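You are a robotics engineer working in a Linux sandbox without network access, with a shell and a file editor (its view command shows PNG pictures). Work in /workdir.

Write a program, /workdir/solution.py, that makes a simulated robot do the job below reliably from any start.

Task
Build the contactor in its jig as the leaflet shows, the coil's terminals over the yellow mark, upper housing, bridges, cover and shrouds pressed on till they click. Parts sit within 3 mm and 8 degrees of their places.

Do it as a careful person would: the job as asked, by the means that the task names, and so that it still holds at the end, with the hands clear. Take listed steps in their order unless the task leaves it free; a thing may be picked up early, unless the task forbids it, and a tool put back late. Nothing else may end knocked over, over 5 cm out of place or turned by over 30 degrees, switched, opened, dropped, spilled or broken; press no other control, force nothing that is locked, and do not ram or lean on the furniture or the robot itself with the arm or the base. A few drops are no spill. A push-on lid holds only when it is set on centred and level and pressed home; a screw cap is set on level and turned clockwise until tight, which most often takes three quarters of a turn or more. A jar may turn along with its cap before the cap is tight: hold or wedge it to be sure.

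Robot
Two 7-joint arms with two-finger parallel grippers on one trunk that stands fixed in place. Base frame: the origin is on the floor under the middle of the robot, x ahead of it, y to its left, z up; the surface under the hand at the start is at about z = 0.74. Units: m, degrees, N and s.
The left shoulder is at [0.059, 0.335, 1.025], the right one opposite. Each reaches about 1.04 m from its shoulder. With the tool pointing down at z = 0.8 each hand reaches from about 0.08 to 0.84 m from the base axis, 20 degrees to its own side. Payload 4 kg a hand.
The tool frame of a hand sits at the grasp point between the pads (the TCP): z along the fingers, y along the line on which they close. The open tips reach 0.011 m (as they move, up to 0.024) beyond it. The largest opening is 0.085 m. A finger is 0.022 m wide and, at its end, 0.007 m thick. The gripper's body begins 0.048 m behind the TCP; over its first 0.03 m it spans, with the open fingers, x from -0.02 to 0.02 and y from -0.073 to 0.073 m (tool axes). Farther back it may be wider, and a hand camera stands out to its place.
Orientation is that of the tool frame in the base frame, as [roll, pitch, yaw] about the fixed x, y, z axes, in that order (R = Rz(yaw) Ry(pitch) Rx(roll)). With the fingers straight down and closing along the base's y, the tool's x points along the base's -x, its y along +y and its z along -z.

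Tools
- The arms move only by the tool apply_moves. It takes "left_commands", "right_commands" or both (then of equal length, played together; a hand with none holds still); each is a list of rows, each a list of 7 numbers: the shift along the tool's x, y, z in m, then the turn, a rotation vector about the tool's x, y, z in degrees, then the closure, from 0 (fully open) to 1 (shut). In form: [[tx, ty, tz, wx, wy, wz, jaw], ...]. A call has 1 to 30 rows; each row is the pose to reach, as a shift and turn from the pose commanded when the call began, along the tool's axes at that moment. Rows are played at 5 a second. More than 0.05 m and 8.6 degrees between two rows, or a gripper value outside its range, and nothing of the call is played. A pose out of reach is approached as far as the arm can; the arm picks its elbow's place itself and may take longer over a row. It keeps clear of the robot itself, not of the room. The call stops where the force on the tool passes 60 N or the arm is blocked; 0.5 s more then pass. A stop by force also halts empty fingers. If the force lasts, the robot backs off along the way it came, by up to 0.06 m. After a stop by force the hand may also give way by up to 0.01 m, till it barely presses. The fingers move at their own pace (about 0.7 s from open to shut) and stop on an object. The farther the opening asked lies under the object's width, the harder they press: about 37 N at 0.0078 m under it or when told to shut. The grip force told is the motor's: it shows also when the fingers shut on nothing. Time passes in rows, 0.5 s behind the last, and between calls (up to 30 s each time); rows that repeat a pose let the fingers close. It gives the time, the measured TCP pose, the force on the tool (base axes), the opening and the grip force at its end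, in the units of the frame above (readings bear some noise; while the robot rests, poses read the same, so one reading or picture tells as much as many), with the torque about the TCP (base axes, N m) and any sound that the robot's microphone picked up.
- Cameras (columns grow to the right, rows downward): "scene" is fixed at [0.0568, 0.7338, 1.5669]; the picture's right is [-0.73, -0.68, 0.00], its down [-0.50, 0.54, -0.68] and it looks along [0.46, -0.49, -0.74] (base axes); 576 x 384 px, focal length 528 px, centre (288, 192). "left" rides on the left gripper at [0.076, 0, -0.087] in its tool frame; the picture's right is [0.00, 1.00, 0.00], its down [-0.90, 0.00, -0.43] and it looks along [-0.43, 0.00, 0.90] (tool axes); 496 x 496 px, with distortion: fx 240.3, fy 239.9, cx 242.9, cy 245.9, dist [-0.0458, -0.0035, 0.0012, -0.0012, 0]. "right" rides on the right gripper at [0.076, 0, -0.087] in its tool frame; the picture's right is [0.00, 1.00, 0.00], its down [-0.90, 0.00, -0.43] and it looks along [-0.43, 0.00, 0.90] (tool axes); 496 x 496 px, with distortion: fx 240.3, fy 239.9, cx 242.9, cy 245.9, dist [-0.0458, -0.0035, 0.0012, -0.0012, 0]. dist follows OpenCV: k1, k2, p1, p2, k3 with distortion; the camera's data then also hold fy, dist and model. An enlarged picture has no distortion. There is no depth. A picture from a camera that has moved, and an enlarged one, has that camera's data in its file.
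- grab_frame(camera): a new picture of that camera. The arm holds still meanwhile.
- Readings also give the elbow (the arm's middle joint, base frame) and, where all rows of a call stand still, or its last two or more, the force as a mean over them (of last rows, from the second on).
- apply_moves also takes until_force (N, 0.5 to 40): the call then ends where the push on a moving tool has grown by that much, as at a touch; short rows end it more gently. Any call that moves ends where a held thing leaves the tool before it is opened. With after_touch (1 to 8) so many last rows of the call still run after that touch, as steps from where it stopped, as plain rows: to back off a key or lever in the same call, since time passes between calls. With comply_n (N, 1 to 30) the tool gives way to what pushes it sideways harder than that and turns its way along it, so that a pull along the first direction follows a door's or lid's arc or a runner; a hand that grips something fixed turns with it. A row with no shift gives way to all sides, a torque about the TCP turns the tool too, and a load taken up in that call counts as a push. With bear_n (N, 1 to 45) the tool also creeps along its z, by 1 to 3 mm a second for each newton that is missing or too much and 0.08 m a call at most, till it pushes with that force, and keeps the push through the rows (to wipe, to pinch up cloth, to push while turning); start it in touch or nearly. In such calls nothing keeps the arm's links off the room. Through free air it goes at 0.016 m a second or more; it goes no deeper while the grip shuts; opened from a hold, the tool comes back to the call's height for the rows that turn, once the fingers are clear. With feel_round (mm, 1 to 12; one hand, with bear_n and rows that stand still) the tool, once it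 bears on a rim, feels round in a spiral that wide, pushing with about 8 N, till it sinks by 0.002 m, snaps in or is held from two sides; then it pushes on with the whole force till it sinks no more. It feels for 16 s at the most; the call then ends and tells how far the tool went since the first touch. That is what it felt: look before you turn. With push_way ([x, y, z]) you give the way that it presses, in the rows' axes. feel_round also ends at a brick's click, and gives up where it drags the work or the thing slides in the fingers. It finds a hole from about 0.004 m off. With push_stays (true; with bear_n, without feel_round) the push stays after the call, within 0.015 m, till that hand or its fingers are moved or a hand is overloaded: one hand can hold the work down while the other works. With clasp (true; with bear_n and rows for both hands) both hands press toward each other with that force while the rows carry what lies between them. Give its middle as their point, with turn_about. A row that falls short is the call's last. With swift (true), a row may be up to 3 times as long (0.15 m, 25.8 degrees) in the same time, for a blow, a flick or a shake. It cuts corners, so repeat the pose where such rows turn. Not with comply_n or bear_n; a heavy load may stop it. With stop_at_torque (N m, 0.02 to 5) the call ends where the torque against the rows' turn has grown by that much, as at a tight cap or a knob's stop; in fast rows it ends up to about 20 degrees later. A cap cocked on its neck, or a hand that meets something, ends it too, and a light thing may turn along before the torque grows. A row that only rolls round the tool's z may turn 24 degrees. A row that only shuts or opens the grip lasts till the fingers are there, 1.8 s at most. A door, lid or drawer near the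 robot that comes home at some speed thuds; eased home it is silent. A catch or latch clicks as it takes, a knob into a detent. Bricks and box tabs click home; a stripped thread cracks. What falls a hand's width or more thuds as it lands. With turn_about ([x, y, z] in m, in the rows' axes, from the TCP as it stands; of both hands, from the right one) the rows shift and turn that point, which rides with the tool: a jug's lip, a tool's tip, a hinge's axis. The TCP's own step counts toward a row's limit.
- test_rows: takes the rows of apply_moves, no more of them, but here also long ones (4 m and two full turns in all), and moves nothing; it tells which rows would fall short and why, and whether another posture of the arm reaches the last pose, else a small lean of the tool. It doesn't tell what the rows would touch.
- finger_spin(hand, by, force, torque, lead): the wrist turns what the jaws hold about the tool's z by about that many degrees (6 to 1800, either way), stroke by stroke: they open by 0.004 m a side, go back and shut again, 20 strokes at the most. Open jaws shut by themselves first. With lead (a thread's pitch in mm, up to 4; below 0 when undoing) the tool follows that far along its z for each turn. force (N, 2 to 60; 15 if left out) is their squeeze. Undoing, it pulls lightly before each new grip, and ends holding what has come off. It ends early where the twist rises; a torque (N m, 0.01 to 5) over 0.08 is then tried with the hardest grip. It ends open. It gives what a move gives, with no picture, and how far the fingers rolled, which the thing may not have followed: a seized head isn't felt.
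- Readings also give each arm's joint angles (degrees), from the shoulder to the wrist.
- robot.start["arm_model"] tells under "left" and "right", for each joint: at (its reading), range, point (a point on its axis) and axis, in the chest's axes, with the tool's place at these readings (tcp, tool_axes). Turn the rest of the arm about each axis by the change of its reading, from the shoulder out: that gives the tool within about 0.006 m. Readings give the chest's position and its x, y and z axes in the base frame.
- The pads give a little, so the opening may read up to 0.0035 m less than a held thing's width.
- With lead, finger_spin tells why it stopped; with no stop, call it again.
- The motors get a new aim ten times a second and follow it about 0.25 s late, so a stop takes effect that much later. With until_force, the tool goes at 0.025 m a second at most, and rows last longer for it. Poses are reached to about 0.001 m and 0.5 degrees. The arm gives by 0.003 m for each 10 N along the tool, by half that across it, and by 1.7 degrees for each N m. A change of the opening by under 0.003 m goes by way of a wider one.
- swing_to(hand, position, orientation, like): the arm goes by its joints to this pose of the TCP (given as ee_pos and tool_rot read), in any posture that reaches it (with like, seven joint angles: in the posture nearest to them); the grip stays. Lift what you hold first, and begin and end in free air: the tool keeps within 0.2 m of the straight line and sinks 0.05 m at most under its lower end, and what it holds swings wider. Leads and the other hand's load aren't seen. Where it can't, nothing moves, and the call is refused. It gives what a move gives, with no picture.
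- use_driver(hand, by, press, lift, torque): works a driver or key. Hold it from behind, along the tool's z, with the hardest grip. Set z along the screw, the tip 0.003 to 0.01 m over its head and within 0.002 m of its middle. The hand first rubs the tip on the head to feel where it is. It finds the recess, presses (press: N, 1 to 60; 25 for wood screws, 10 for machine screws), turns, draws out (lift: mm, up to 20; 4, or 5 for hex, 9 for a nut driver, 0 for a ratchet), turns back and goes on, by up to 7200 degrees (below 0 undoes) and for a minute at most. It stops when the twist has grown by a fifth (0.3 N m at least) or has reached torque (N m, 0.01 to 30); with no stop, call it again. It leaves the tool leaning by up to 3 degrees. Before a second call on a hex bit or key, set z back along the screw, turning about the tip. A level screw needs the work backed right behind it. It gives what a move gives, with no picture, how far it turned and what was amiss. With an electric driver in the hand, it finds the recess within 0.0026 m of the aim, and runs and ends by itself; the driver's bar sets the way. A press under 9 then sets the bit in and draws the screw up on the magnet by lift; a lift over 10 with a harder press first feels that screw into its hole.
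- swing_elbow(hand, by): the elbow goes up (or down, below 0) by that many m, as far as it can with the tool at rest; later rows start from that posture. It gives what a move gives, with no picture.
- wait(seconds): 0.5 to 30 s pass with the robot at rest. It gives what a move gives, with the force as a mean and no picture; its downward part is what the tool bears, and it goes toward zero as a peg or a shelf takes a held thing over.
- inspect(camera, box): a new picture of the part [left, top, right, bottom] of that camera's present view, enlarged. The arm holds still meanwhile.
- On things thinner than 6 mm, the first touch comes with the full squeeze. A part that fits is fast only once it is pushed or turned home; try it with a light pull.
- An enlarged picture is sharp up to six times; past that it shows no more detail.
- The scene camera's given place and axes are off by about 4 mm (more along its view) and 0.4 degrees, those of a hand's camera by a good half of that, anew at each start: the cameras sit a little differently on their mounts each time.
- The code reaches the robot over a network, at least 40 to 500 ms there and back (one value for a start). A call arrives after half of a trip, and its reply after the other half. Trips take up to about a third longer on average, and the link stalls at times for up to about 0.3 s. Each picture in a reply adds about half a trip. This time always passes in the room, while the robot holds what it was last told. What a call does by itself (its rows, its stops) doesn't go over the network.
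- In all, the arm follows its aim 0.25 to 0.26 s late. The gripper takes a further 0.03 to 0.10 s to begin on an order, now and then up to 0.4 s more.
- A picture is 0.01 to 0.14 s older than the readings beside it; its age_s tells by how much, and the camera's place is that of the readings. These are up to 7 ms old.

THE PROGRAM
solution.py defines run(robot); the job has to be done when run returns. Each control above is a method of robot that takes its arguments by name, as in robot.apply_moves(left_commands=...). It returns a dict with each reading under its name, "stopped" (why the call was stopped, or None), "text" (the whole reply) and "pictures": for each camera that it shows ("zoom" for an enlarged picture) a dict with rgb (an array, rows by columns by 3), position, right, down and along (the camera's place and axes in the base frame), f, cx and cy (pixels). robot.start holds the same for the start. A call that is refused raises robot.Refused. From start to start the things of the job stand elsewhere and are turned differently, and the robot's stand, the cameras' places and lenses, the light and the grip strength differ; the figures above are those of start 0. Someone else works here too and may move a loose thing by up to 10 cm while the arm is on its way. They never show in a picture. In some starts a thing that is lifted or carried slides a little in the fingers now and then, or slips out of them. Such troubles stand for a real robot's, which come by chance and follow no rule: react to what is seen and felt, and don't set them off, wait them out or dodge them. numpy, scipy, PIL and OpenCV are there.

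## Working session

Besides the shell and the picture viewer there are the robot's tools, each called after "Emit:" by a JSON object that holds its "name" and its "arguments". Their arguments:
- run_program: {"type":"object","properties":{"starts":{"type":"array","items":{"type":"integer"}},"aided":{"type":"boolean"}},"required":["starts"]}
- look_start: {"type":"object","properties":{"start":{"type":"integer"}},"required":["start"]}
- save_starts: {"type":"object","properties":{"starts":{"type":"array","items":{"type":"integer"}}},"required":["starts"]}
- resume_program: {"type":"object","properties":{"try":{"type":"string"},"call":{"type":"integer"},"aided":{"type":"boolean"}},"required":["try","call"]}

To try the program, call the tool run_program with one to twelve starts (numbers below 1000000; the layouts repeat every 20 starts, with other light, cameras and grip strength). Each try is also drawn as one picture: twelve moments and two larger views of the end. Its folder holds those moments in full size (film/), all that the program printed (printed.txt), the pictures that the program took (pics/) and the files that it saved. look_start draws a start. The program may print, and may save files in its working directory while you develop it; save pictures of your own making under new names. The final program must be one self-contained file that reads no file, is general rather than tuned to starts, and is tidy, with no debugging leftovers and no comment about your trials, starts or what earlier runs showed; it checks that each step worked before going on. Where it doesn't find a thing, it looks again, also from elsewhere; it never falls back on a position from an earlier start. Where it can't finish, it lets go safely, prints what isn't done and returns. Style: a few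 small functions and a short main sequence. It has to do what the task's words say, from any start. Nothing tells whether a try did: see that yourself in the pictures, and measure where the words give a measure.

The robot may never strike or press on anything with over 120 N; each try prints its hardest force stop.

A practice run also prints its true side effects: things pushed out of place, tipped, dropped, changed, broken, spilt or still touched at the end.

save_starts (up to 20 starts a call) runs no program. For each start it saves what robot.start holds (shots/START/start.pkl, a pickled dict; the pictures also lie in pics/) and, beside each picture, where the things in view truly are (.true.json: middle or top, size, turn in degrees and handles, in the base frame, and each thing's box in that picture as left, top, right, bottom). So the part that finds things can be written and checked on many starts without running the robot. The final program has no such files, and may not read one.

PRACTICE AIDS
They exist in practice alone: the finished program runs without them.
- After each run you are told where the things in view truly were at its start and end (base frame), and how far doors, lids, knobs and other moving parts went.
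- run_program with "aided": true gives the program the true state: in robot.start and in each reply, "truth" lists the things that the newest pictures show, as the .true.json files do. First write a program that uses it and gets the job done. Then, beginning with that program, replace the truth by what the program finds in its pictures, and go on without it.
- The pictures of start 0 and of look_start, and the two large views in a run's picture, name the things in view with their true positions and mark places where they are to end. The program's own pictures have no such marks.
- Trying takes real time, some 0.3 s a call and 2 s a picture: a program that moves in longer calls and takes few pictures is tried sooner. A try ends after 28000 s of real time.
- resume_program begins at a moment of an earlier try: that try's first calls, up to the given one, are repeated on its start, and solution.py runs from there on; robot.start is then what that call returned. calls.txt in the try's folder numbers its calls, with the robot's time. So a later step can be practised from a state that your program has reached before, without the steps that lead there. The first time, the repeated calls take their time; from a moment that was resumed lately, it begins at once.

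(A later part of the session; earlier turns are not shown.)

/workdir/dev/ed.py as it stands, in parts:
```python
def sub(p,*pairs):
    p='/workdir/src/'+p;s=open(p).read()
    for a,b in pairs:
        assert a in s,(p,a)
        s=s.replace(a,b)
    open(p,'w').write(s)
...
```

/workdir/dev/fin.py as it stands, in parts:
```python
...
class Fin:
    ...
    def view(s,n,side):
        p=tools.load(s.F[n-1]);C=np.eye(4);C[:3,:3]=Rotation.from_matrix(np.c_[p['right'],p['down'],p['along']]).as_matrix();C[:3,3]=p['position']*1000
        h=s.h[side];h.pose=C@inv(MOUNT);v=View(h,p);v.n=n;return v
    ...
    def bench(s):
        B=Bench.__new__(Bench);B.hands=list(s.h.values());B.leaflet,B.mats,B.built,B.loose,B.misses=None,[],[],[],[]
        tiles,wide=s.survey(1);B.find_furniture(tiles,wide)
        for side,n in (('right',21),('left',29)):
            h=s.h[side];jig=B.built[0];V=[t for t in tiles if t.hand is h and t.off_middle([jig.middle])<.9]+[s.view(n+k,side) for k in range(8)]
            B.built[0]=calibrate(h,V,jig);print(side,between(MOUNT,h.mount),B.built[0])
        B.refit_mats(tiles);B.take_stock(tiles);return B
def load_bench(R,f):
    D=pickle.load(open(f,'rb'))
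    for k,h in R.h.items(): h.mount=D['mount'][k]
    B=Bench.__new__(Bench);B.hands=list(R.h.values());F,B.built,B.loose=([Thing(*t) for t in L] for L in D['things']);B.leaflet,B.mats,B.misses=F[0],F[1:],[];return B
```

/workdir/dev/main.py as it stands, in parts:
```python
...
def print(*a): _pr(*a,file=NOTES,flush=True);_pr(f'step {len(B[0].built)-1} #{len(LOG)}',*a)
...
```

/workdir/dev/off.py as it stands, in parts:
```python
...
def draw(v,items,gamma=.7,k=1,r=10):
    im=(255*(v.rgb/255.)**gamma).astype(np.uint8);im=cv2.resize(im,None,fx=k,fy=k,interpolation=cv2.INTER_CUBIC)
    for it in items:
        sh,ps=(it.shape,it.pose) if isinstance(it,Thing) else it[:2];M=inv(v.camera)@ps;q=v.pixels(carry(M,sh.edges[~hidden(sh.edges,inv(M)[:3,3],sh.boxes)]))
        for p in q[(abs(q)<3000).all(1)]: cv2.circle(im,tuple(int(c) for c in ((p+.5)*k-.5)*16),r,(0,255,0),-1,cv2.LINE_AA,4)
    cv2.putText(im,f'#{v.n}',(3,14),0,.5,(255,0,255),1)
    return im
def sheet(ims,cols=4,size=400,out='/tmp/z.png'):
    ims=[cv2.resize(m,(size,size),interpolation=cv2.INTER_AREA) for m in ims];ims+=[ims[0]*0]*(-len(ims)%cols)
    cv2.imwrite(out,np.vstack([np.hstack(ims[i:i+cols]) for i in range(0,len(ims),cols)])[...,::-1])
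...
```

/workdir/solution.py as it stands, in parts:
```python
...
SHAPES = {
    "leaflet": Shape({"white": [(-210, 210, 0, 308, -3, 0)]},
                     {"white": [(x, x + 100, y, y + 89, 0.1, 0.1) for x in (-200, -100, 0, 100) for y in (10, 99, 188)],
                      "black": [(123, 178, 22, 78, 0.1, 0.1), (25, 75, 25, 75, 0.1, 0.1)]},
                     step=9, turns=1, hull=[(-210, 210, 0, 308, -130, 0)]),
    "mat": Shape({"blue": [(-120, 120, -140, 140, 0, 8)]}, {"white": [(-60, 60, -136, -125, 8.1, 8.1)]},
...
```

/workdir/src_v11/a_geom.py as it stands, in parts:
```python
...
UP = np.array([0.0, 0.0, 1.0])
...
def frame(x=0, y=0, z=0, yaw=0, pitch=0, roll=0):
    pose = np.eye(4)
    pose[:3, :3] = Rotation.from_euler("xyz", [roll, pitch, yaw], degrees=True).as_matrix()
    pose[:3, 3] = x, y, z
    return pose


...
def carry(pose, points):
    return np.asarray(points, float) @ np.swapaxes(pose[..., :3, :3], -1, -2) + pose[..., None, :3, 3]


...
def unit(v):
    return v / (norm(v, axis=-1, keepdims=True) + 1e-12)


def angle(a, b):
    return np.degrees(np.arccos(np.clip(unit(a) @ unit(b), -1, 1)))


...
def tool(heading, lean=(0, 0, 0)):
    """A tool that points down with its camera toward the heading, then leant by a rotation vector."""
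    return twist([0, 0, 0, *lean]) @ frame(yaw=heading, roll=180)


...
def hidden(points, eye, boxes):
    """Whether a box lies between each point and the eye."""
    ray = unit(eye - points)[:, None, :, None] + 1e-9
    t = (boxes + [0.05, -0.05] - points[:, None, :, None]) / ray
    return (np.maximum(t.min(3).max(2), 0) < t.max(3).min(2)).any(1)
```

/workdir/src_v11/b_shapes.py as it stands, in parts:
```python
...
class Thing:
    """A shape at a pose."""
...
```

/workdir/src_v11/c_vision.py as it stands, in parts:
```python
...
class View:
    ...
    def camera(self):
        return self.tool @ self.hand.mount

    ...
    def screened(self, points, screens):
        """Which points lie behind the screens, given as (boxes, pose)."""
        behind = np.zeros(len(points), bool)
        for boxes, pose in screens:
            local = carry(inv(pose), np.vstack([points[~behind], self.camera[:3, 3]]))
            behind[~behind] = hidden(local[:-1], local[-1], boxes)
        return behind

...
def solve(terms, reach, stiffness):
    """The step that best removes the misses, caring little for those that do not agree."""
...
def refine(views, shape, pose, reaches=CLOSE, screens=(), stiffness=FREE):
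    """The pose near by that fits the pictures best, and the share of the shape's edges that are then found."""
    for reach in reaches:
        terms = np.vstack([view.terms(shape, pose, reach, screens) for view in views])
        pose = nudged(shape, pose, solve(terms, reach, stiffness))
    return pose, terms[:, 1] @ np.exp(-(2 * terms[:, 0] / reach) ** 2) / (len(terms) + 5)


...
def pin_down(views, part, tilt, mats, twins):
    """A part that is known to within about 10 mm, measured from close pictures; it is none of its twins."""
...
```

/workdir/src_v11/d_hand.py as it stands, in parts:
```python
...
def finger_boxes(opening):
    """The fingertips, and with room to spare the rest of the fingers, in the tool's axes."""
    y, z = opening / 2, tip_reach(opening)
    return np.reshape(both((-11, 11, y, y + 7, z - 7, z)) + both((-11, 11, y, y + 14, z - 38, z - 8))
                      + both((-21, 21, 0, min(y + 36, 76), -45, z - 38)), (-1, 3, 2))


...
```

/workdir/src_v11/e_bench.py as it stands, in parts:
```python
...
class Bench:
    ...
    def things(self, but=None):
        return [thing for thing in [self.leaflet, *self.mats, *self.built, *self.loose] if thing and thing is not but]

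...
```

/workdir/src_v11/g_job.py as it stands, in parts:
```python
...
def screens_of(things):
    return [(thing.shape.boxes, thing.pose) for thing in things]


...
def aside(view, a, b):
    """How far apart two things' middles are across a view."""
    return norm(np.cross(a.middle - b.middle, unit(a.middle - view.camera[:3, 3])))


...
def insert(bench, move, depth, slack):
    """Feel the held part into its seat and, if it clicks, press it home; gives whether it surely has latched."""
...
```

View /tmp/z405.png

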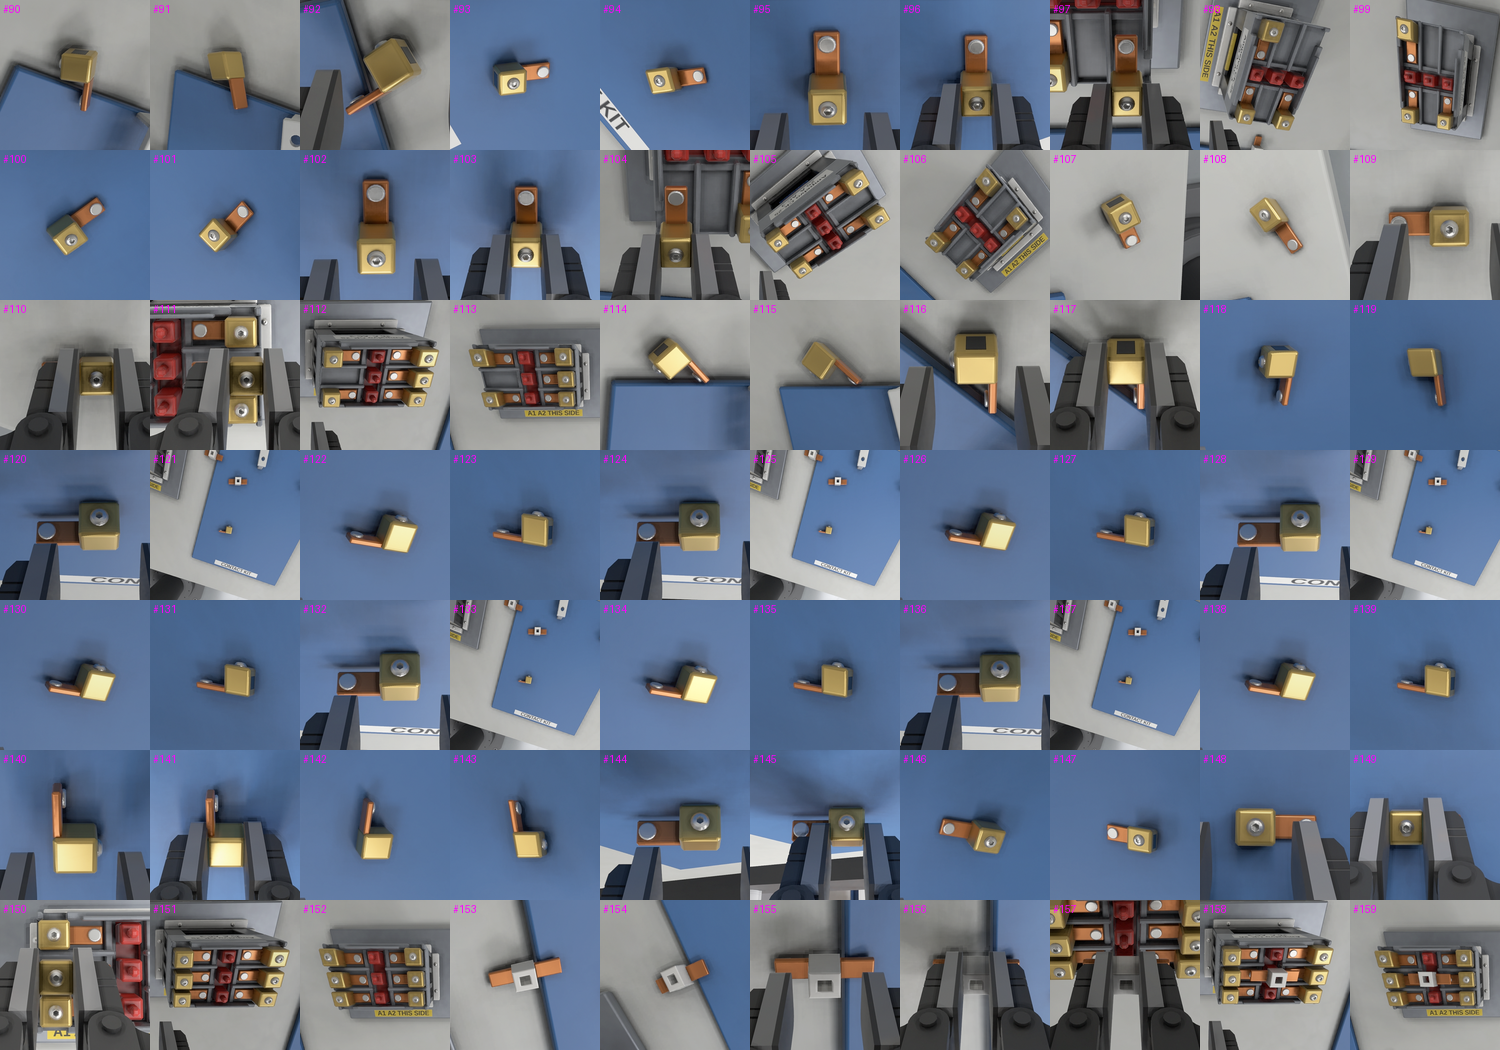

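View /tmp/z402.png

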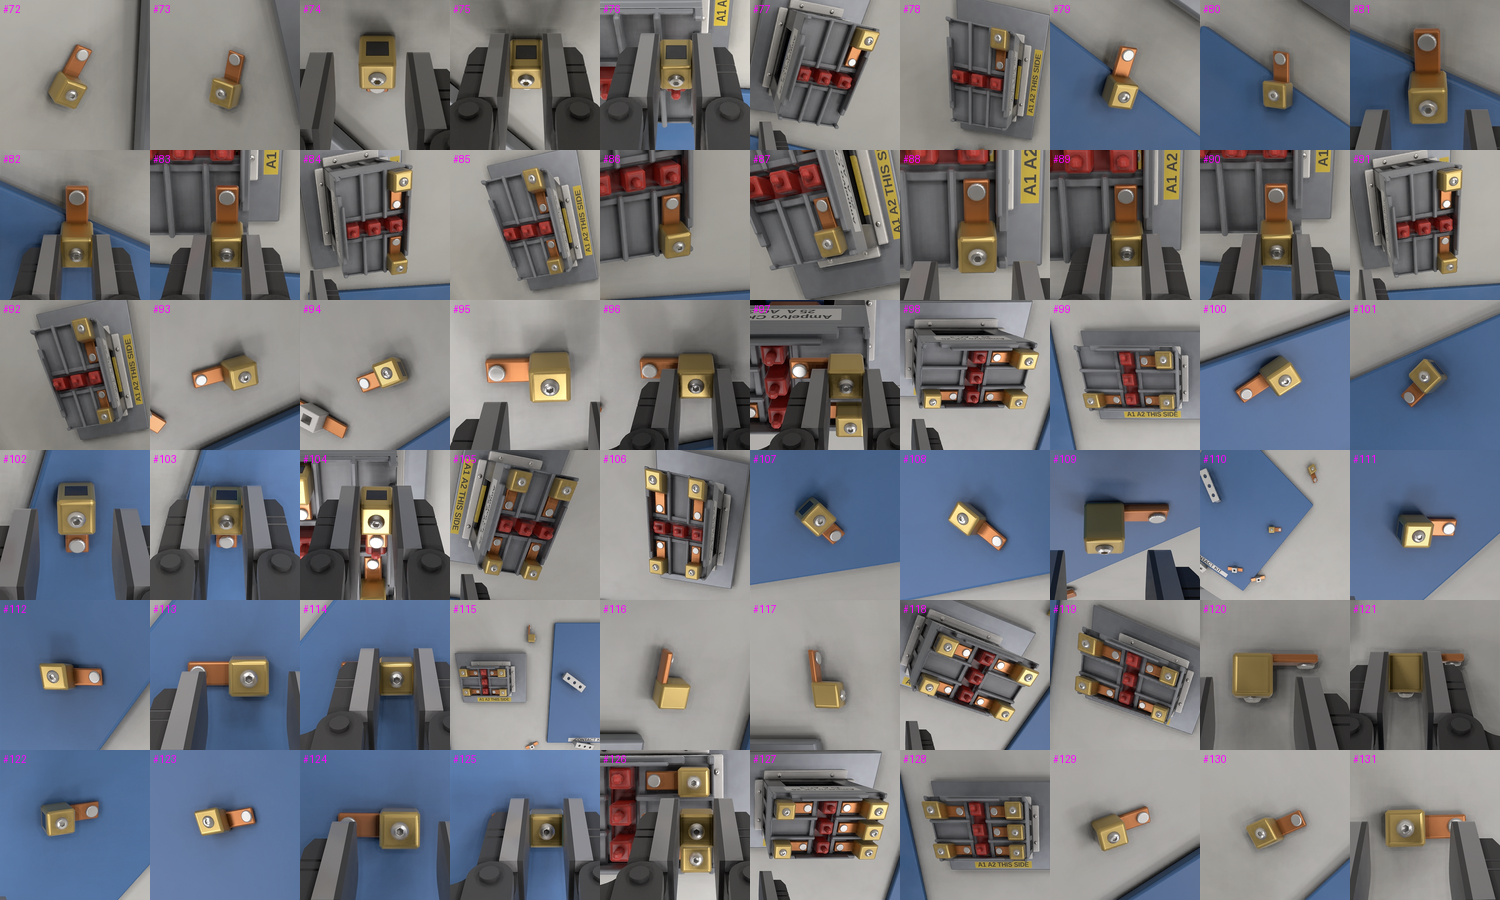

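View /tmp/z403.png

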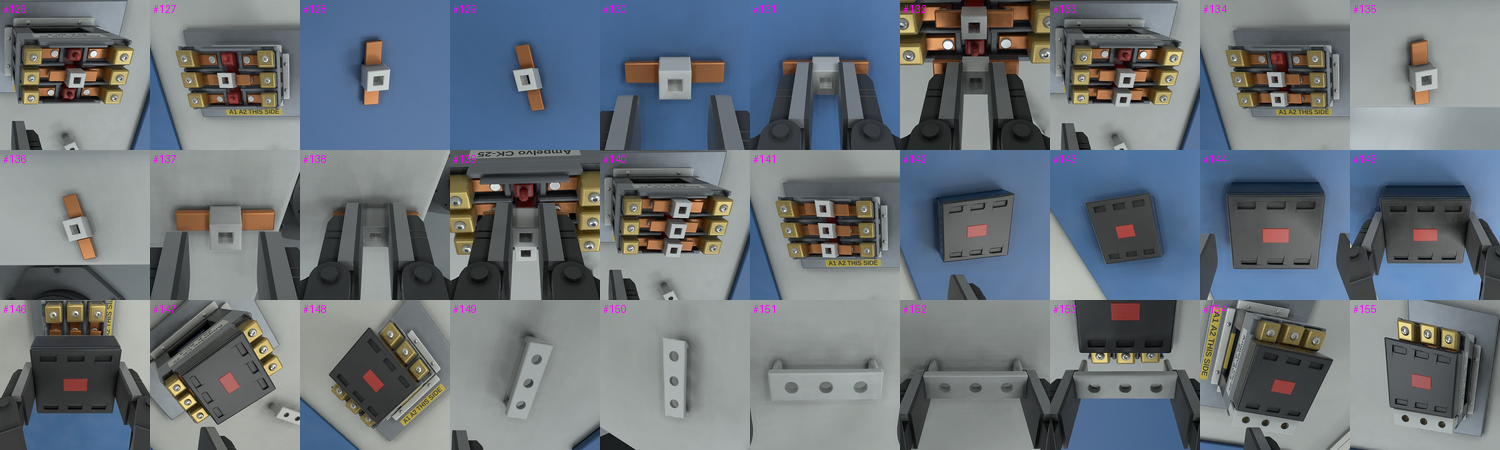

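```bash
cd /workdir && sed -n 1,175p src/c_vision.py
```

```text
# ------------------------------------------------------------------ vision

BINS = 12
MARGIN = 40
CLOSE = (3, 2.2, 1.6, 1.2, 0.9, 0.7, 0.6)
FREE = np.diag([0.3, 0.3, 0.3, 0.05, 0.05, 0.05])


class View:
    """An enlarged picture of a hand's camera."""

    def __init__(self, hand, picture):
        self.hand, self.tool, self.rgb = hand, hand.pose, picture["rgb"]
        self.f, self.centre = picture["f"], np.array([picture["cx"], picture["cy"]])
        self.size = np.array(self.rgb.shape[1::-1])

    @property
    def camera(self):
        return self.tool @ self.hand.mount

    def pixels(self, points):
        """Where points given in the camera's axes show."""
        return self.centre + self.f * points[..., :2] / np.maximum(points[..., 2:], 1)

    def project(self, points):
        return self.pixels(carry(inv(self.camera), points))

    def off_middle(self, points):
        """How far from the picture's middle points show; 1 at its rim."""
        return abs(2 * self.project(points) / self.size - 1).max(-1)

    def screened(self, points, screens):
        """Which points lie behind the screens, given as (boxes, pose)."""
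        behind = np.zeros(len(points), bool)
        for boxes, pose in screens:
            local = carry(inv(pose), np.vstack([points[~behind], self.camera[:3, 3]]))
            behind[~behind] = hidden(local[:-1], local[-1], boxes)
        return behind

    def painted_over(self, patches):
        """A copy in which the patches, each given by its corners, are filled in from their surroundings."""
        view, mask = copy(self), np.zeros(self.rgb.shape[:2], np.uint8)
        for corners in patches:
            cv2.fillConvexPoly(mask, cv2.convexHull(np.int32(self.project(corners))), 1)
        view.rgb = cv2.inpaint(self.rgb, mask, 2, cv2.INPAINT_TELEA)
        return view

    @lru_cache(16)
    def blurred(self, sigma):
        return cv2.GaussianBlur(np.sqrt(self.rgb / np.float32(255) + 0.01), (0, 0), sigma)

    def colours(self):
        """A mask for each of the COLOURS."""
        red, green, blue = np.moveaxis(np.log((cv2.blur(self.rgb, (3, 3)) + 8.0) / (self.hand.white + 8)), 2, 0)
        hue = np.degrees(np.arctan2(green - blue, red - green))
        tone = np.dstack([hue, np.hypot(green - blue, red - green), green])
        return [cv2.inRange(tone, span[::2], span[1::2]) / np.float32(255) for span in COLOURS.values()]

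    @lru_cache(48)
    def cues(self, cell):
        """Coarse maps, so many pixels to a cell, of edges in BINS directions and of colours."""
        sigma = max(0.7, cell / 4)
        gx, gy = (cv2.Scharr(self.blurred(sigma), -1, *way, scale=sigma / 32) for way in ((1, 0), (0, 1)))
        power, cos, sin = (part.sum(2) for part in (gx * gx + gy * gy, gy * gy - gx * gx, -2 * gx * gy))
        ways = [np.maximum(cos * np.cos(a) + sin * np.sin(a), 0) ** 2 / (power + 0.014 ** 2) ** 2
                for a in np.linspace(0, 2 * np.pi, BINS, endpoint=False, dtype=np.float32)]
        maps = np.array([cv2.resize(m, None, fx=1 / cell, fy=1 / cell, interpolation=cv2.INTER_AREA)
                         for m in ways + self.colours()])
        maps[:BINS] -= maps[:BINS].mean(0)
        maps = np.array([cv2.GaussianBlur(cv2.dilate(m, np.ones((3, 3))), (0, 0), 0.8) for m in maps])
        maps[BINS:] = 2 * maps[BINS:] - 2
        return np.pad(np.int8(maps * 60), [(0, 0)] + 2 * [(2 * MARGIN,) * 2])

    def rate(self, shape, poses, shifts, grain):
        """How well the shape matches at each pose, moved by each shift, to within about the grain."""
        to_camera = inv(self.camera)
        local = to_camera @ poses
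        middle = carry(local[0], [shape.middle])
        cell = max(2, round(grain * self.f / max(middle[0, 2], 50)))
        maps = self.cues(cell)
        sight = ((inv(local)[:, :3, 3] - shape.middle) @ SIGHTS.T).argmax(1)
        edges, faces = (sample[sight] for sample in shape.samples)
        at = self.pixels(carry(local, np.hstack([shape.edges[edges], shape.faces[faces]])))
        way = self.pixels(carry(local, shape.edges[edges] + shape.along[edges])) - at[:, :edges.shape[1]]
        bins = np.rint(np.arctan2(way[..., 1], way[..., 0]) * BINS / np.pi) % BINS
        shining = (abs(np.take_along_axis(poses[:, 2], shape.facing[faces], 1)) > 0.7) & (poses[:, 2, 2:3] < 0.2)
        layer = np.hstack([bins, BINS + np.maximum(shape.paint[faces], STEEL * shining)])
        at = np.clip((at + 0.5) // cell + 2 * MARGIN, MARGIN, np.array(maps.shape[:0:-1]) - MARGIN - 1)
        moved = np.rint((self.pixels(middle + shifts @ to_camera[:3, :3].T) - self.pixels(middle)) / cell)
        index = (layer * maps[0].size + at @ [1, maps.shape[2]]).astype(int)
        offset = (np.clip(moved, -MARGIN, MARGIN) @ [1, maps.shape[2]]).astype(int)
        return np.array([maps.take(row[:, None] + offset).sum(0, np.int16) for row in index]) / (60 * edges.shape[1])

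    def edge_near(self, at, normal, reach):
        """Offset along each normal of the best edge within reach (in pixels), and its strength from 0 to 1."""
        sigma = max(0.8, round(reach / 4) / 2)
        steps, pitch = np.linspace(-reach, reach, 25, retstep=True)
        lines = at[:, None] + steps[:, None] * normal[:, None]
        aside = 2.5 * sigma * normal[:, None, ::-1] * [1, -1]
        profile = sum(cv2.remap(self.blurred(sigma), np.float32(lines + k * aside), None, cv2.INTER_LINEAR,
                                borderMode=cv2.BORDER_REPLICATE) for k in (-1, 0, 1))
        slope = norm(profile[:, 2:] - profile[:, :-2], axis=2) * sigma / (6 * pitch)
        before, here, after = slope[:, :-2], slope[:, 1:-1], slope[:, 2:]
        peak = here * ((here > before) & (here >= after))
        offset = steps[2:-2] + pitch * np.clip((before - after) / (2 * (before - 2 * here + after) - 1e-9), -0.5, 0.5)
        best = np.arange(len(at)), (peak / (peak + 0.03) * np.exp(-1.5 * (steps[2:-2] / reach) ** 2)).argmax(1)
        return offset[best], peak[best] ** 2 / (peak[best] ** 2 + 0.012 ** 2)

    def terms(self, shape, pose, reach, screens=()):
        """Rows for each edge point that shows: its miss, its weight, and how it follows the shape and the camera."""
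        local = inv(self.camera) @ pose
        points, along = carry(local, shape.edges), shape.along @ local[:3, :3].T
        at, plane = self.pixels(points), np.cross(unit(points), along)
        shown = (norm(plane, axis=1) > 0.3) & (at > 3).all(1) & (at < self.size - 4).all(1)
        shown[shown] = ~self.screened(carry(pose, shape.edges[shown]), [(shape.boxes, pose), *screens])
        if shown.sum() < 5:
            return np.zeros((0, 14))
        points, at, plane = points[shown], at[shown], unit(plane[shown])
        offset, weight = self.edge_near(at, unit(plane[:, :2]), reach * self.f / points[:, 2].mean())
        miss = offset * norm(plane[:, :2], axis=1) * points[:, 2] / self.f
        push = plane @ local[:3, :3]
        return np.c_[miss, weight, push, np.radians(np.cross(shape.edges[shown] - shape.middle, push)),
                     -plane, np.radians(np.cross(plane, points))]


def solve(terms, reach, stiffness):
    """The step that best removes the misses, caring little for those that do not agree."""
    miss, slopes, step = terms[:, 0], terms[:, 2:2 + len(stiffness)], np.zeros(len(stiffness))
    for _ in range(5):
        weighted = slopes.T * terms[:, 1] / (1 + ((miss - slopes @ step) / (0.3 * reach)) ** 2)
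        step = np.linalg.solve(weighted @ slopes + stiffness, weighted @ miss)
    return step


def nudged(shape, pose, step):
    """The pose after a step about the shape's middle."""
    return pose @ frame(*shape.middle) @ twist(step) @ frame(*-shape.middle)


def refine(views, shape, pose, reaches=CLOSE, screens=(), stiffness=FREE):
    """The pose near by that fits the pictures best, and the share of the shape's edges that are then found."""
    for reach in reaches:
        terms = np.vstack([view.terms(shape, pose, reach, screens) for view in views])
        pose = nudged(shape, pose, solve(terms, reach, stiffness))
    return pose, terms[:, 1] @ np.exp(-(2 * terms[:, 0] / reach) ** 2) / (len(terms) + 5)


def confined(way):
    """A stiffness that allows no shift along a direction, and no turn but about it."""
    across = np.outer(way, way)
    return FREE + 1e6 * np.block([[across, 0 * across], [0 * across, np.eye(3) - across]])


@cache
def attitudes(shape, tilt, grain, tipped=False):
    """Poses of the shape standing on the origin: upright or, if tipped, on any face; tilted by up to so much."""
    step = min(24, np.degrees(3.5 * grain / shape.radius))
    poses = [frame(yaw=yaw) for yaw in np.arange(0, 360 / shape.turns, step / 1.5)]
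    faces = shape.ups if tipped else UP[None]
    for up in [*faces[faces[:, 2] < 1], *sphere(step)[1:]]:
        if angle(faces, up).min() <= tilt + 0.1 and bearing(up) % 360 < 360 / shape.turns:
            poses += [frame(yaw=yaw) @ raised(up) for yaw in np.arange(0, 360, step)]
    poses = np.array(poses)
    poses[:, :2, 3] = -carry(poses, [shape.middle])[:, 0, :2]
    poses[:, 2, 3] = -carry(poses, shape.corners)[..., 2].min(1)
    return poses


def best_poses(views, shape, poses, shifts, grain, count=1):
    """The shifted poses that match the pictures best, as (score, pose), no two turned alike."""
    scores = sum(view.rate(shape, poses, shifts, grain) for view in views) / len(views)
    tops, found = scores.max(1), []
    for _ in range(count):
        k = tops.argmax()
        found.append((tops[k], shifted(poses[k], shifts[scores[k].argmax()])))
```

```bash
cd /workdir && sed -n 175,310p src/c_vision.py; cat > dev/t_last.py <<'E'
import os;os.environ['OMP_NUM_THREADS']='1';os.environ['OPENBLAS_NUM_THREADS']='1'
import sys;sys.path.insert(0,'/workdir/dev')
from fin import *
run=sys.argv[1];R=Fin(run);B=R.bench()
pickle.dump(dict(mount={k:h.mount for k,h in R.h.items()},things=[[(t.name,t.pose,t.score) for t in L] for L in ([B.leaflet]+B.mats,B.built,B.loose)]),open(f'/tmp/{run}.pkl','wb'))
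E
(timeout 250 python dev/t_last.py 041_start405 > /tmp/a.txt & timeout 250 python dev/t_last.py 041_start402 > /tmp/b.txt; wait); cat /tmp/a.txt /tmp/b.txt
```

```text
        found.append((tops[k], shifted(poses[k], shifts[scores[k].argmax()])))
        tops[np.einsum("nij,ij->n", poses[:, :3, :3], poses[k, :3, :3]) > 2.7] = -1
    return found


def judged(views, name, pose, reaches=CLOSE, screens=(), stiffness=FREE):
    """The thing that fits the pictures near a pose, scored by its edges and colours."""
    shape = SHAPES[name]
    pose, share = refine(views, shape, pose, reaches, screens, stiffness)
    match = np.mean([view.rate(shape, pose[None], np.zeros((1, 3)), reaches[-1]) for view in views])
    return Thing(name, pose, (share + match) / 2)


def ranked(things):
    return sorted(things, key=lambda thing: -thing.score)


def scan_large(views, name, turns, places, grain):
    """Likely poses of something that spans several pictures, given its turns and places 25 mm apart."""
    shifts = lattice((-10, 10, -10, 10, 0, 0), grain)
    found = []
    for place in places:
        near = sorted(views, key=lambda view: view.off_middle([place]))[:4]
        (score, pose), = best_poses(near, SHAPES[name], frame(*place) @ turns, shifts, grain)
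        found.append(Thing(name, pose, score))
    return ranked(found)


def scan(tiles, name, places, tilt, tipped, count, screens=()):
    """Likely poses of a part in pictures from high up, given places 40 mm apart."""
    def search(place, views, turns, heights, count):
        shifts = lattice((-19.5, 19.5, -19.5, 19.5, *heights), (2.8, 2.8, 8))
        return best_poses(views, shape, frame(*place) @ turns, shifts, 1.4, count)

    shape, cells = SHAPES[name], []
    upright, tilted = attitudes(shape, 0, 1.6, tipped), attitudes(shape, tilt, 1.6, tipped)
    aside = np.array([tile.off_middle(places) + tile.screened(places, screens) for tile in tiles]).T
    for place, off in zip(places, aside):
        views = [tiles[k] for k in np.argsort(off)[:2] if off[k] < max(0.9, off.min() + 0.01)]
        if off.min() < 1:
            cells.append((search(place, views[:1], upright, (4, 4), 1)[0][0], place, views))
    cells.sort(key=lambda cell: -cell[0])
    return ranked(judged(views, name, pose, CLOSE[:5]) for _, place, views in cells[:count]
                  for _, pose in search(place, views, tilted, (0, 8), 3))


def laid_flat(shape, pose, floor):
    """The pose turned onto its nearest face and set on a floor."""
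    up = pose[2, :3]
    level = nudged(shape, pose, [0, 0, 0, *turning(shape.ups[(shape.ups @ up).argmax()], up)])
    return shifted(level, UP * (floor - carry(level, shape.corners)[:, 2].min()))


def polished(views, thing, ways, stiffness=FREE):
    """The best of the fits that begin a step aside, since close edges are easily taken for each other."""
    return ranked([thing] + [judged(views, thing.name, shifted(thing.pose, way), CLOSE[3:], stiffness=stiffness)
                             for way in ways])[0]


def sharpened(views, thing):
    """The best fit within 3 mm and 8 degrees, found by trying all; and on from there while it gets clearly better."""
    turns = np.array([nudged(thing.shape, thing.pose, [0, 0, 0, *turn]) for turn in lattice((-8, 8, -8, 8, -2, 2), 2)])
    (_, pose), = best_poses(views, thing.shape, turns, lattice((-3, 3) * 3, 1), 0.6)
    best = ranked([thing, judged(views, thing.name, pose, CLOSE[3:])])[0]
    return sharpened(views, best) if best.score > thing.score + 0.02 else best


def right_way_round(views, bobbin):
    """The bobbin as it is or turned half round, whichever has its terminals where the pictures show yellow."""
    def yellow(pose):
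        points = carry(pose, lattice((-12, 12, -27, -18, 27, 27), 1))
        return sum(cv2.remap(mask, np.float32([view.project(points)]), None, cv2.INTER_LINEAR).sum()
                   for view, mask in zip(views, masks))

    masks = [view.colours()[list(COLOURS).index("yellow")] for view in views]
    note("yellow", yellow(bobbin.pose), yellow(bobbin.pose @ frame(yaw=180)))
    return judged(views, "bobbin", max((bobbin.pose, bobbin.pose @ frame(yaw=180)), key=yellow), CLOSE[3:])


def floor_under(part, mats):
    """The height of the floor that a part would lie flat on; None at a mat's edge, where it may lean."""
    def on_mat(points):
        return max(mat.depth_of(points * [1, 1, 0] + (TABLE + 4) * UP).max() for mat in mats)

    pose = laid_flat(part.shape, part.pose, TABLE)
    edges = carry(pose, part.shape.edges)
    if on_mat(carry(pose, [part.shape.mass_centre])) > 2:
        return TABLE + 8
    return TABLE if on_mat(edges[edges[:, 2] < TABLE + 8]) < -1 else None


def pin_down(views, part, tilt, mats, twins):
    """A part that is known to within about 10 mm, measured from close pictures; it is none of its twins."""
    name, shape, foot = part.name, part.shape, carry(part.pose, part.shape.corners)[:, 2].min()
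    low, high = (foot - 22, foot + 12) if foot > TABLE + 20 else (TABLE - 1, TABLE + 9 + 8 * part.tipped)
    grain = max(1.0, shape.radius / 30)
    turns = frame(*part.middle[:2], (low + high) / 2) @ attitudes(shape, tilt, grain, part.tipped)
    shifts = lattice((-11, 11, -11, 11, (low - high) / 2, (high - low) / 2), 2 * grain)
    for twin in twins:
        shifts = shifts[norm(shifts + [*part.middle[:2], (low + high) / 2] - twin.middle * [1, 1, 0]
                             - twin.pose[2, 3] * UP, axis=1) > 9]
    starts = best_poses(views, shape, turns, shifts, grain, 6)
    best = ranked(judged(views, name, pose) for _, pose in starts)[0]
    if name == "bobbin":
        best = right_way_round(views, best)
    best = polished(views, sharpened(views, best), 1.5 * sphere(60))
    floor = floor_under(best, mats)
    flat = [laid_flat(shape, best.pose, height) for height in ([floor] if floor else [TABLE, TABLE + 8])]
    flat = ranked(judged(views, name, pose, stiffness=confined(pose[2, :3])) for pose in flat)[0]
    flat = polished(views, flat, lattice((-1.2, 1.2, -1.2, 1.2, 0, 0), 1.2), confined(flat.pose[2, :3]))
    note("flat", floor, flat.score, best.score)
    return flat if flat.score > best.score - (0.1 if floor else 0) else best


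def loose_terms(view, shape, pose):
    """Terms for a pose that may be 10 mm off, by way of the pose that fits this view alone."""
    (_, own), = best_poses([view], shape, pose[None], lattice((-12, 12, -12, 12, 0, 0), 1), 1.5)
    own = refine([view], shape, own, CLOSE[:5])[0]
    terms = view.terms(shape, own, 1)
    terms[:, 0] += terms[:, 2:8] @ between(pose @ frame(*shape.middle), own @ frame(*shape.middle))
    return terms


def calibrate(hand, views, jig):
    """Correct the hand camera's place from pictures of the jig, and give the jig as this hand sees it."""
    pose = laid_flat(jig.shape, jig.pose, TABLE)
    for reach in (6, 4, 2, 1.5, 1, 1, 0.7, 0.7):
        terms = [loose_terms(view, jig.shape, pose) if reach > 3 else view.terms(jig.shape, pose, reach)
                 for view in views]
        step = solve(np.vstack(terms), reach, block_diag(confined(UP), FREE))
        pose, hand.mount = nudged(jig.shape, pose, step[:6]), hand.mount @ twist(step[6:])
    return judged(views, jig.name, pose, CLOSE[-2:], stiffness=confined(UP))


right [ 1.12  0.16 -0.62 -0.03  0.14  0.4 ] <base 0.63 (589.7 -25.5 769.6) yaw -89.9 tilt 0.0>
left [ 3.13  1.29 -3.75  0.04 -0.44  0.28] <base 0.60 (590.0 -25.7 769.6) yaw -90.2 tilt 0.0>
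right [ 0.52  1.07 -1.11 -0.11 -0.08  0.15] <base 0.60 (539.1 75.4 769.6) yaw -89.9 tilt 0.0>
left [ 1.96  0.81 -2.29 -0.12  0.16  0.06] <base 0.61 (538.9 74.9 769.6) yaw -90.0 tilt 0.0>
```

```bash
cd /workdir && cat > dev/t_last2.py <<'E'
import sys;sys.path.insert(0,'/workdir/dev')
from fin import *
ims=[]
def tri(vs):
    A=np.zeros((3,3));b=np.zeros(3)
    for v in vs:
        d=unit(v.camera[:3,:3]@np.r_[(v.size/2-v.centre)/v.f,1]);P=np.eye(3)-np.outer(d,d);A+=P;b+=P@v.camera[:3,3]
    return np.linalg.solve(A,b)
for run,L in (('041_start405',(120,124,128,140,144,116)),('041_start402',(109,113,120))):
    R=Fin(run);B=load_bench(R,f'/tmp/{run}.pkl')
    for n in L:
        a=n-2 if n!=120 or run[-1]=='5' else 116
        V=[R.view(a,'right'),R.view(a+1,'right')];v=R.view(n,'right')
        part=Thing('contact',frame(*tri(V)-[8,0,7]),1,True);part=pin_down(V,part,180,B.mats,[])
        screens=[(finger_boxes(24.6),v.tool)]
        seen=Thing('contact',*refine([v],part.shape,part.pose,screens=screens))
        lev=Thing('contact',*refine([v],part.shape,part.pose,screens=screens,stiffness=np.diag([.3,.3,.3,1e6,1e6,1e6])))
        print(run,n,part,seen,'aside %.1f'%aside(v,seen,part),'| shift only %.2f %.1f'%(lev.score,aside(v,lev,part)))
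        ims+=[draw(v,[part]),draw(v,[seen])]
sheet(ims,6,250)
E
python dev/t_last2.py
```

```text
041_start405 120 <contact 0.49 (513.1 -225.0 753.9) yaw 99.9 tilt 90.0> <contact 0.80 (515.2 -225.1 755.4) yaw 101.7 tilt 88.9> aside 0.7 | shift only 0.66 0.7
041_start405 124 <contact 0.51 (513.2 -225.1 753.9) yaw 100.0 tilt 90.0> <contact 0.82 (514.9 -225.1 755.5) yaw 101.7 tilt 89.0> aside 0.8 | shift only 0.67 0.8
041_start405 128 <contact 0.50 (513.0 -224.9 753.9) yaw 100.0 tilt 90.0> <contact 0.80 (514.9 -225.2 755.6) yaw 101.9 tilt 88.8> aside 0.9 | shift only 0.67 0.9
041_start405 140 <contact 0.53 (513.2 -225.2 753.9) yaw 100.1 tilt 90.0> <contact 0.80 (513.6 -225.3 753.5) yaw 100.2 tilt 89.9> aside 0.3 | shift only 0.78 0.3
041_start405 144 <contact 0.50 (513.5 -225.7 753.9) yaw 60.1 tilt 90.0> <contact 0.82 (514.5 -226.7 755.3) yaw 62.0 tilt 88.8> aside 1.0 | shift only 0.66 1.0
041_start405 116 <contact 0.58 (707.6 -199.7 746.9) yaw -133.3 tilt 86.5> <contact 0.67 (708.4 -199.0 748.0) yaw -133.9 tilt 90.0> aside 0.1 | shift only 0.71 0.5
041_start402 109 <contact 0.45 (554.9 -270.6 755.2) yaw -50.3 tilt 0.0> <contact 0.75 (555.5 -269.6 756.3) yaw -54.0 tilt 1.3> aside 0.6 | shift only 0.67 0.6
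041_start402 113 <contact 0.53 (554.8 -270.3 755.2) yaw -51.7 tilt 0.0> <contact 0.71 (554.5 -270.1 758.0) yaw -52.0 tilt 2.7> aside 0.4 | shift only 0.62 0.2
041_start402 120 <contact 0.47 (629.9 -15.7 745.9) yaw -1.2 tilt 90.0> <contact 0.75 (630.0 -16.8 744.2) yaw -1.6 tilt 90.7> aside 1.2 | shift only 0.74 1.2
```

View /tmp/z.png

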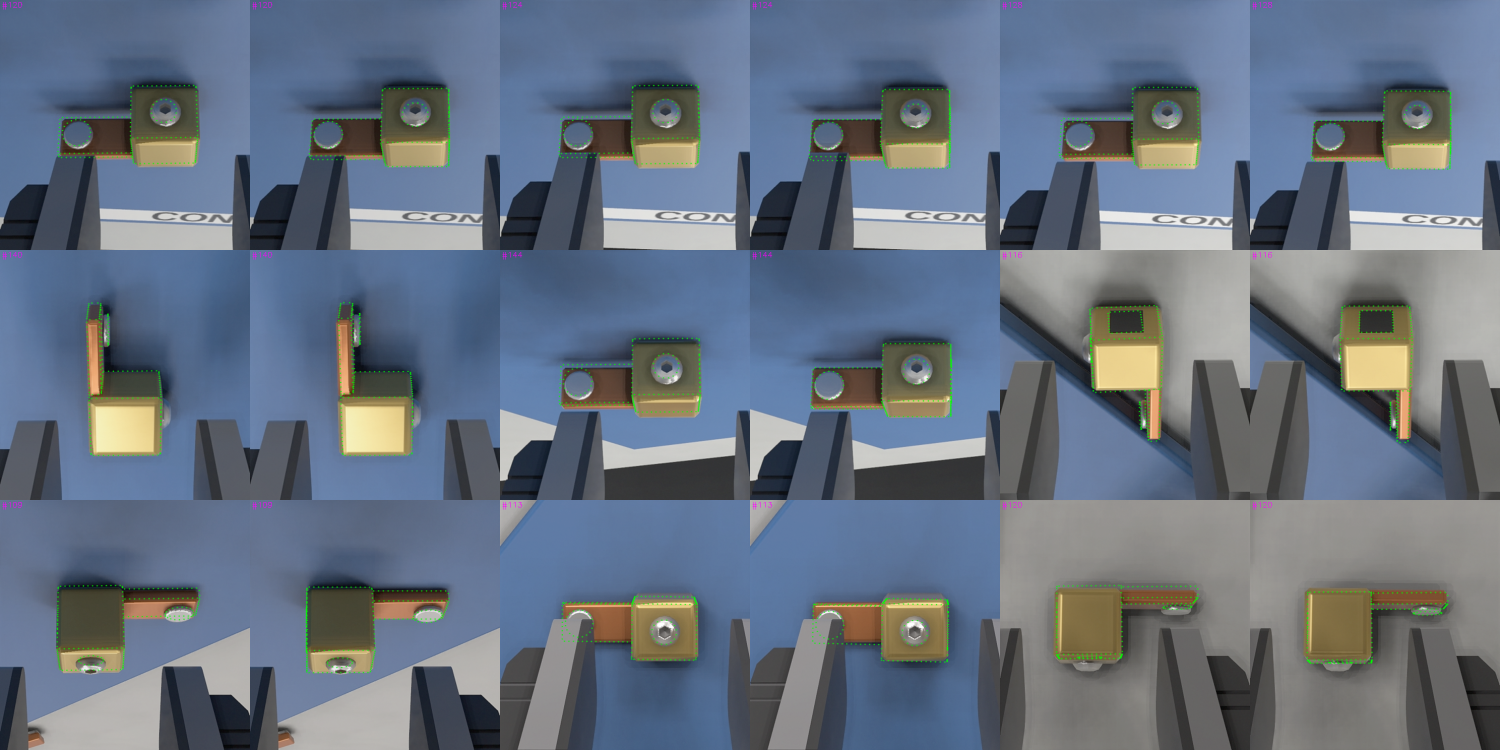

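```bash
cd /workdir && cat > dev/t_last3.py <<'E'
import sys;sys.path.insert(0,'/workdir/dev')
from fin import *
def tri(vs):
    A=np.zeros((3,3));b=np.zeros(3)
    for v in vs:
        d=unit(v.camera[:3,:3]@np.r_[(v.size/2-v.centre)/v.f,1]);P=np.eye(3)-np.outer(d,d);A+=P;b+=P@v.camera[:3,3]
    return np.linalg.solve(A,b)
for run,L in (('041_start405',(120,124,128,132,136,140,144,116)),('041_start402',(109,113,120))):
    R=Fin(run);B=load_bench(R,f'/tmp/{run}.pkl')
    for n in L:
        a=n-2 if n!=120 or run[-1]=='5' else 116
        V=[R.view(a,'right'),R.view(a+1,'right')];v=R.view(n,'right')
        part=Thing('contact',frame(*tri(V)-[8,0,7]),1,True);part=pin_down(V,part,180,B.mats,[])
        d=unit(v.camera[:3,:3]@np.r_[(v.size/2-v.centre)/v.f,1]);w=part.middle-v.camera[:3,3]
        pts=carry(part.pose,part.shape.edges)
        scr=[(t.name,round(v.screened(pts,screens_of([t])).mean(),2)) for t in B.things() if v.screened(pts,screens_of([t])).any()]
        fs=[round(v.screened(pts,[(finger_boxes(o),v.tool)]).mean(),2) for o in (22.8,24.6)]
        print(run,n,'off centre',(v.camera[:3,:3].T@(w-d*(w@d)))[:2],'cam',v.camera[:3,3],'lean %.0f'%angle(v.tool[:3,2],-UP),scr,fs)
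    print(B.loose)
E
python dev/t_last3.py; cat runs/041_start405/pics/$(ls runs/041_start405/pics | grep zoom.json | sed -n 120p)
```

```text
041_start405 120 off centre [0.13 0.14] cam [ 652.37 -209.51  816.03] lean 37 [('leaflet', np.float64(1.0))] [np.float64(0.05), np.float64(0.07)]
041_start405 124 off centre [0.48 0.13] cam [ 651.77 -211.02  814.33] lean 38 [('leaflet', np.float64(1.0))] [np.float64(0.06), np.float64(0.08)]
041_start405 128 off centre [0.43 0.41] cam [ 652.48 -208.91  816.92] lean 37 [('leaflet', np.float64(1.0))] [np.float64(0.05), np.float64(0.06)]
041_start405 132 off centre [0.5  0.41] cam [ 652.58 -208.41  815.93] lean 38 [('leaflet', np.float64(1.0))] [np.float64(0.05), np.float64(0.07)]
041_start405 136 off centre [0.25 0.65] cam [ 652.47 -210.72  814.92] lean 38 [('leaflet', np.float64(1.0))] [np.float64(0.06), np.float64(0.07)]
041_start405 140 off centre [-0.02  0.61] cam [ 502.38 -157.38  883.83] lean 0 [] [np.float64(0.0), np.float64(0.0)]
041_start405 144 off centre [0.52 0.31] cam [ 633.4  -306.33  797.46] lean 45 [] [np.float64(0.03), np.float64(0.03)]
041_start405 116 off centre [0.1  0.71] cam [ 777.75 -126.02  867.51] lean 8 [('contact', np.float64(0.33))] [np.float64(0.03), np.float64(0.02)]
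[<cover 0.61 (687.4 279.2 757.7) yaw 125.2 tilt 0.4>, <armature 0.57 (463.6 359.3 773.2) yaw 60.1 tilt 1.7>, <bobbin 0.56 (445.8 5.4 754.7) yaw 52.1 tilt 0.9>, <housing 0.56 (713.2 58.3 759.9) yaw 103.8 tilt 0.9>, <shroud 0.78 (663.2 -370.9 759.1) yaw 48.8 tilt 2.3>, <bridge 0.75 (609.6 -218.5 754.3) yaw 108.9 tilt 0.4>, <bridge 0.75 (634.7 -155.9 751.1) yaw 89.2 tilt 12.6>, <shroud 0.72 (672.4 -247.1 759.6) yaw 100.7 tilt 4.0>, <bridge 0.69 (460.1 87.5 745.9) yaw 95.5 tilt 1.5>, <contact 0.68 (482.9 -321.6 755.5) yaw -23.3 tilt 1.8>, <contact 0.68 (585.4 -345.6 751.1) yaw 30.7 tilt 161.8>, <contact 0.65 (703.4 -195.8 750.4) yaw -156.5 tilt 105.2>, <contact 0.65 (419.7 77.0 746.8) yaw 178.8 tilt 1.0>, <spring 0.65 (603.5 228.3 754.6) yaw 1.3 tilt 3.0>, <contact 0.62 (385.0 -442.1 747.2) yaw 111.2 tilt 4.0>, <contact 0.61 (446.1 -73.2 745.3) yaw -106.8 tilt 6.9>, <core 0.60 (687.8 151.1 761.4) yaw 165.0 tilt 1.3>]
041_start402 109 off centre [0.84 0.6 ] cam [ 657.21 -177.58  819.56] lean 37 [('leaflet', np.float64(0.98)), ('contact', np.float64(0.31))] [np.float64(0.0), np.float64(0.0)]
041_start402 113 off centre [0.41 0.25] cam [ 531.06 -278.66  911.16] lean 23 [('contact', np.float64(0.6))] [np.float64(0.15), np.float64(0.15)]
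041_start402 120 off centre [ 0.43 -0.52] cam [622.58 -34.89 899.66] lean 37 [] [np.float64(0.0), np.float64(0.0)]
[<cover 0.62 (425.4 482.1 757.8) yaw 150.9 tilt 10.6>, <armature 0.55 (374.2 302.4 773.8) yaw -53.9 tilt 2.5>, <housing 0.53 (636.0 368.9 768.8) yaw -95.2 tilt 2.1>, <bobbin 0.53 (643.6 476.6 757.7) yaw -101.2 tilt 1.1>, <shroud 0.79 (531.8 -114.0 757.7) yaw -32.1 tilt 5.1>, <bridge 0.74 (410.5 -251.3 755.1) yaw 123.4 tilt 1.0>, <bridge 0.72 (358.2 -21.5 748.0) yaw 117.4 tilt 2.5>, <shroud 0.71 (367.1 -164.8 756.2) yaw 165.6 tilt 9.2>, <spring 0.68 (478.6 319.7 754.2) yaw 0.1 tilt 5.3>, <bridge 0.68 (427.9 -315.5 752.7) yaw -42.3 tilt 20.1>, <contact 0.68 (631.0 -219.9 755.2) yaw 108.1 tilt 1.5>, <contact 0.66 (408.7 -24.7 746.3) yaw 167.7 tilt 2.8>, <contact 0.65 (551.4 -267.4 751.7) yaw -56.9 tilt 103.6>, <contact 0.64 (688.7 -263.3 747.3) yaw -107.7 tilt 1.7>, <contact 0.62 (556.7 199.0 759.1) yaw -70.9 tilt 6.7>, <contact 0.62 (628.9 76.3 753.9) yaw -119.6 tilt 3.2>, <core 0.58 (399.2 102.8 755.0) yaw 126.3 tilt 3.5>]
{"position": [0.6517, -0.2085, 0.8156], "right": [0.1763, -0.9843, 0.0052], "down": [-0.4497, -0.0759, 0.89], "along": [-0.8756, -0.1593, -0.4559], "f": 1411.0, "cx": 341.5, "cy": 170.7, "age_s": 0.091}
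```

```bash
cd /workdir && python - <<'E'
import sys;sys.path.insert(0,'dev')
from ed import *
sub('a_geom.py',('''    ray = unit(eye - points)[:, None, :, None] + 1e-9
''','''    ray = (eye - points)[:, None, :, None] + 1e-9
'''),('''    return (np.maximum(t.min(3).max(2), 0) < t.max(3).min(2)).any(1)
''','''    return (np.maximum(t.min(3).max(2), 0) < np.minimum(t.max(3).min(2), 1)).any(1)
'''))
E
python dev/t_last3.py | grep -v '^\[' | cut -c1-170; ./mk.sh final && python dev/unused.py; awk 'length>120' solution.py; diff final_v11.py solution.py; cp solution.py final_v12.py; cp -r src src_v12; python - <<'E'
import numpy as np, final_v11 as a, final_v12 as b
for k in a.KIT: print(k,[float((x!=y).mean()) for x,y in zip(a.SHAPES[k].samples,b.SHAPES[k].samples)])
E
```

```text
041_start405 120 off centre [0.13 0.14] cam [ 652.37 -209.51  816.03] lean 37 [] [np.float64(0.05), np.float64(0.07)]
041_start405 124 off centre [0.48 0.13] cam [ 651.77 -211.02  814.33] lean 38 [] [np.float64(0.06), np.float64(0.08)]
041_start405 128 off centre [0.43 0.41] cam [ 652.48 -208.91  816.92] lean 37 [] [np.float64(0.05), np.float64(0.06)]
041_start405 132 off centre [0.5  0.41] cam [ 652.58 -208.41  815.93] lean 38 [] [np.float64(0.05), np.float64(0.07)]
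041_start405 136 off centre [0.25 0.65] cam [ 652.47 -210.72  814.92] lean 38 [] [np.float64(0.06), np.float64(0.07)]
041_start405 140 off centre [-0.02  0.61] cam [ 502.38 -157.38  883.83] lean 0 [] [np.float64(0.0), np.float64(0.0)]
041_start405 144 off centre [0.52 0.31] cam [ 633.4  -306.33  797.46] lean 45 [] [np.float64(0.03), np.float64(0.03)]
041_start405 116 off centre [0.1  0.71] cam [ 777.75 -126.02  867.51] lean 8 [('contact', np.float64(0.33))] [np.float64(0.03), np.float64(0.02)]
041_start402 109 off centre [0.84 0.6 ] cam [ 657.21 -177.58  819.56] lean 37 [('contact', np.float64(0.31))] [np.float64(0.0), np.float64(0.0)]
041_start402 113 off centre [0.41 0.25] cam [ 531.06 -278.66  911.16] lean 23 [('contact', np.float64(0.6))] [np.float64(0.15), np.float64(0.15)]
041_start402 120 off centre [ 0.43 -0.52] cam [622.58 -34.89 899.66] lean 37 [] [np.float64(0.0), np.float64(0.0)]
unused defs ['run', '__init__', '__init__', '__init__', '__init__', '__init__', '__init__', '__init__']
unused attrs set()
undefined x top
undefined y top
undefined z top
undefined radius top
undefined axis top
long fit 23
124c124
<     ray = unit(eye - points)[:, None, :, None] + 1e-9
---
>     ray = (eye - points)[:, None, :, None] + 1e-9
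126c126
<     return (np.maximum(t.min(3).max(2), 0) < t.max(3).min(2)).any(1)
---
>     return (np.maximum(t.min(3).max(2), 0) < np.minimum(t.max(3).min(2), 1)).any(1)
core [0.0, 0.0]
bobbin [0.0, 0.0]
spring [0.0, 0.0]
armature [0.0, 0.0]
housing [0.0, 0.0]
contact [0.0, 0.0]
bridge [0.0, 0.0]
cover [0.0, 0.0]
shroud [0.0, 0.0]
```

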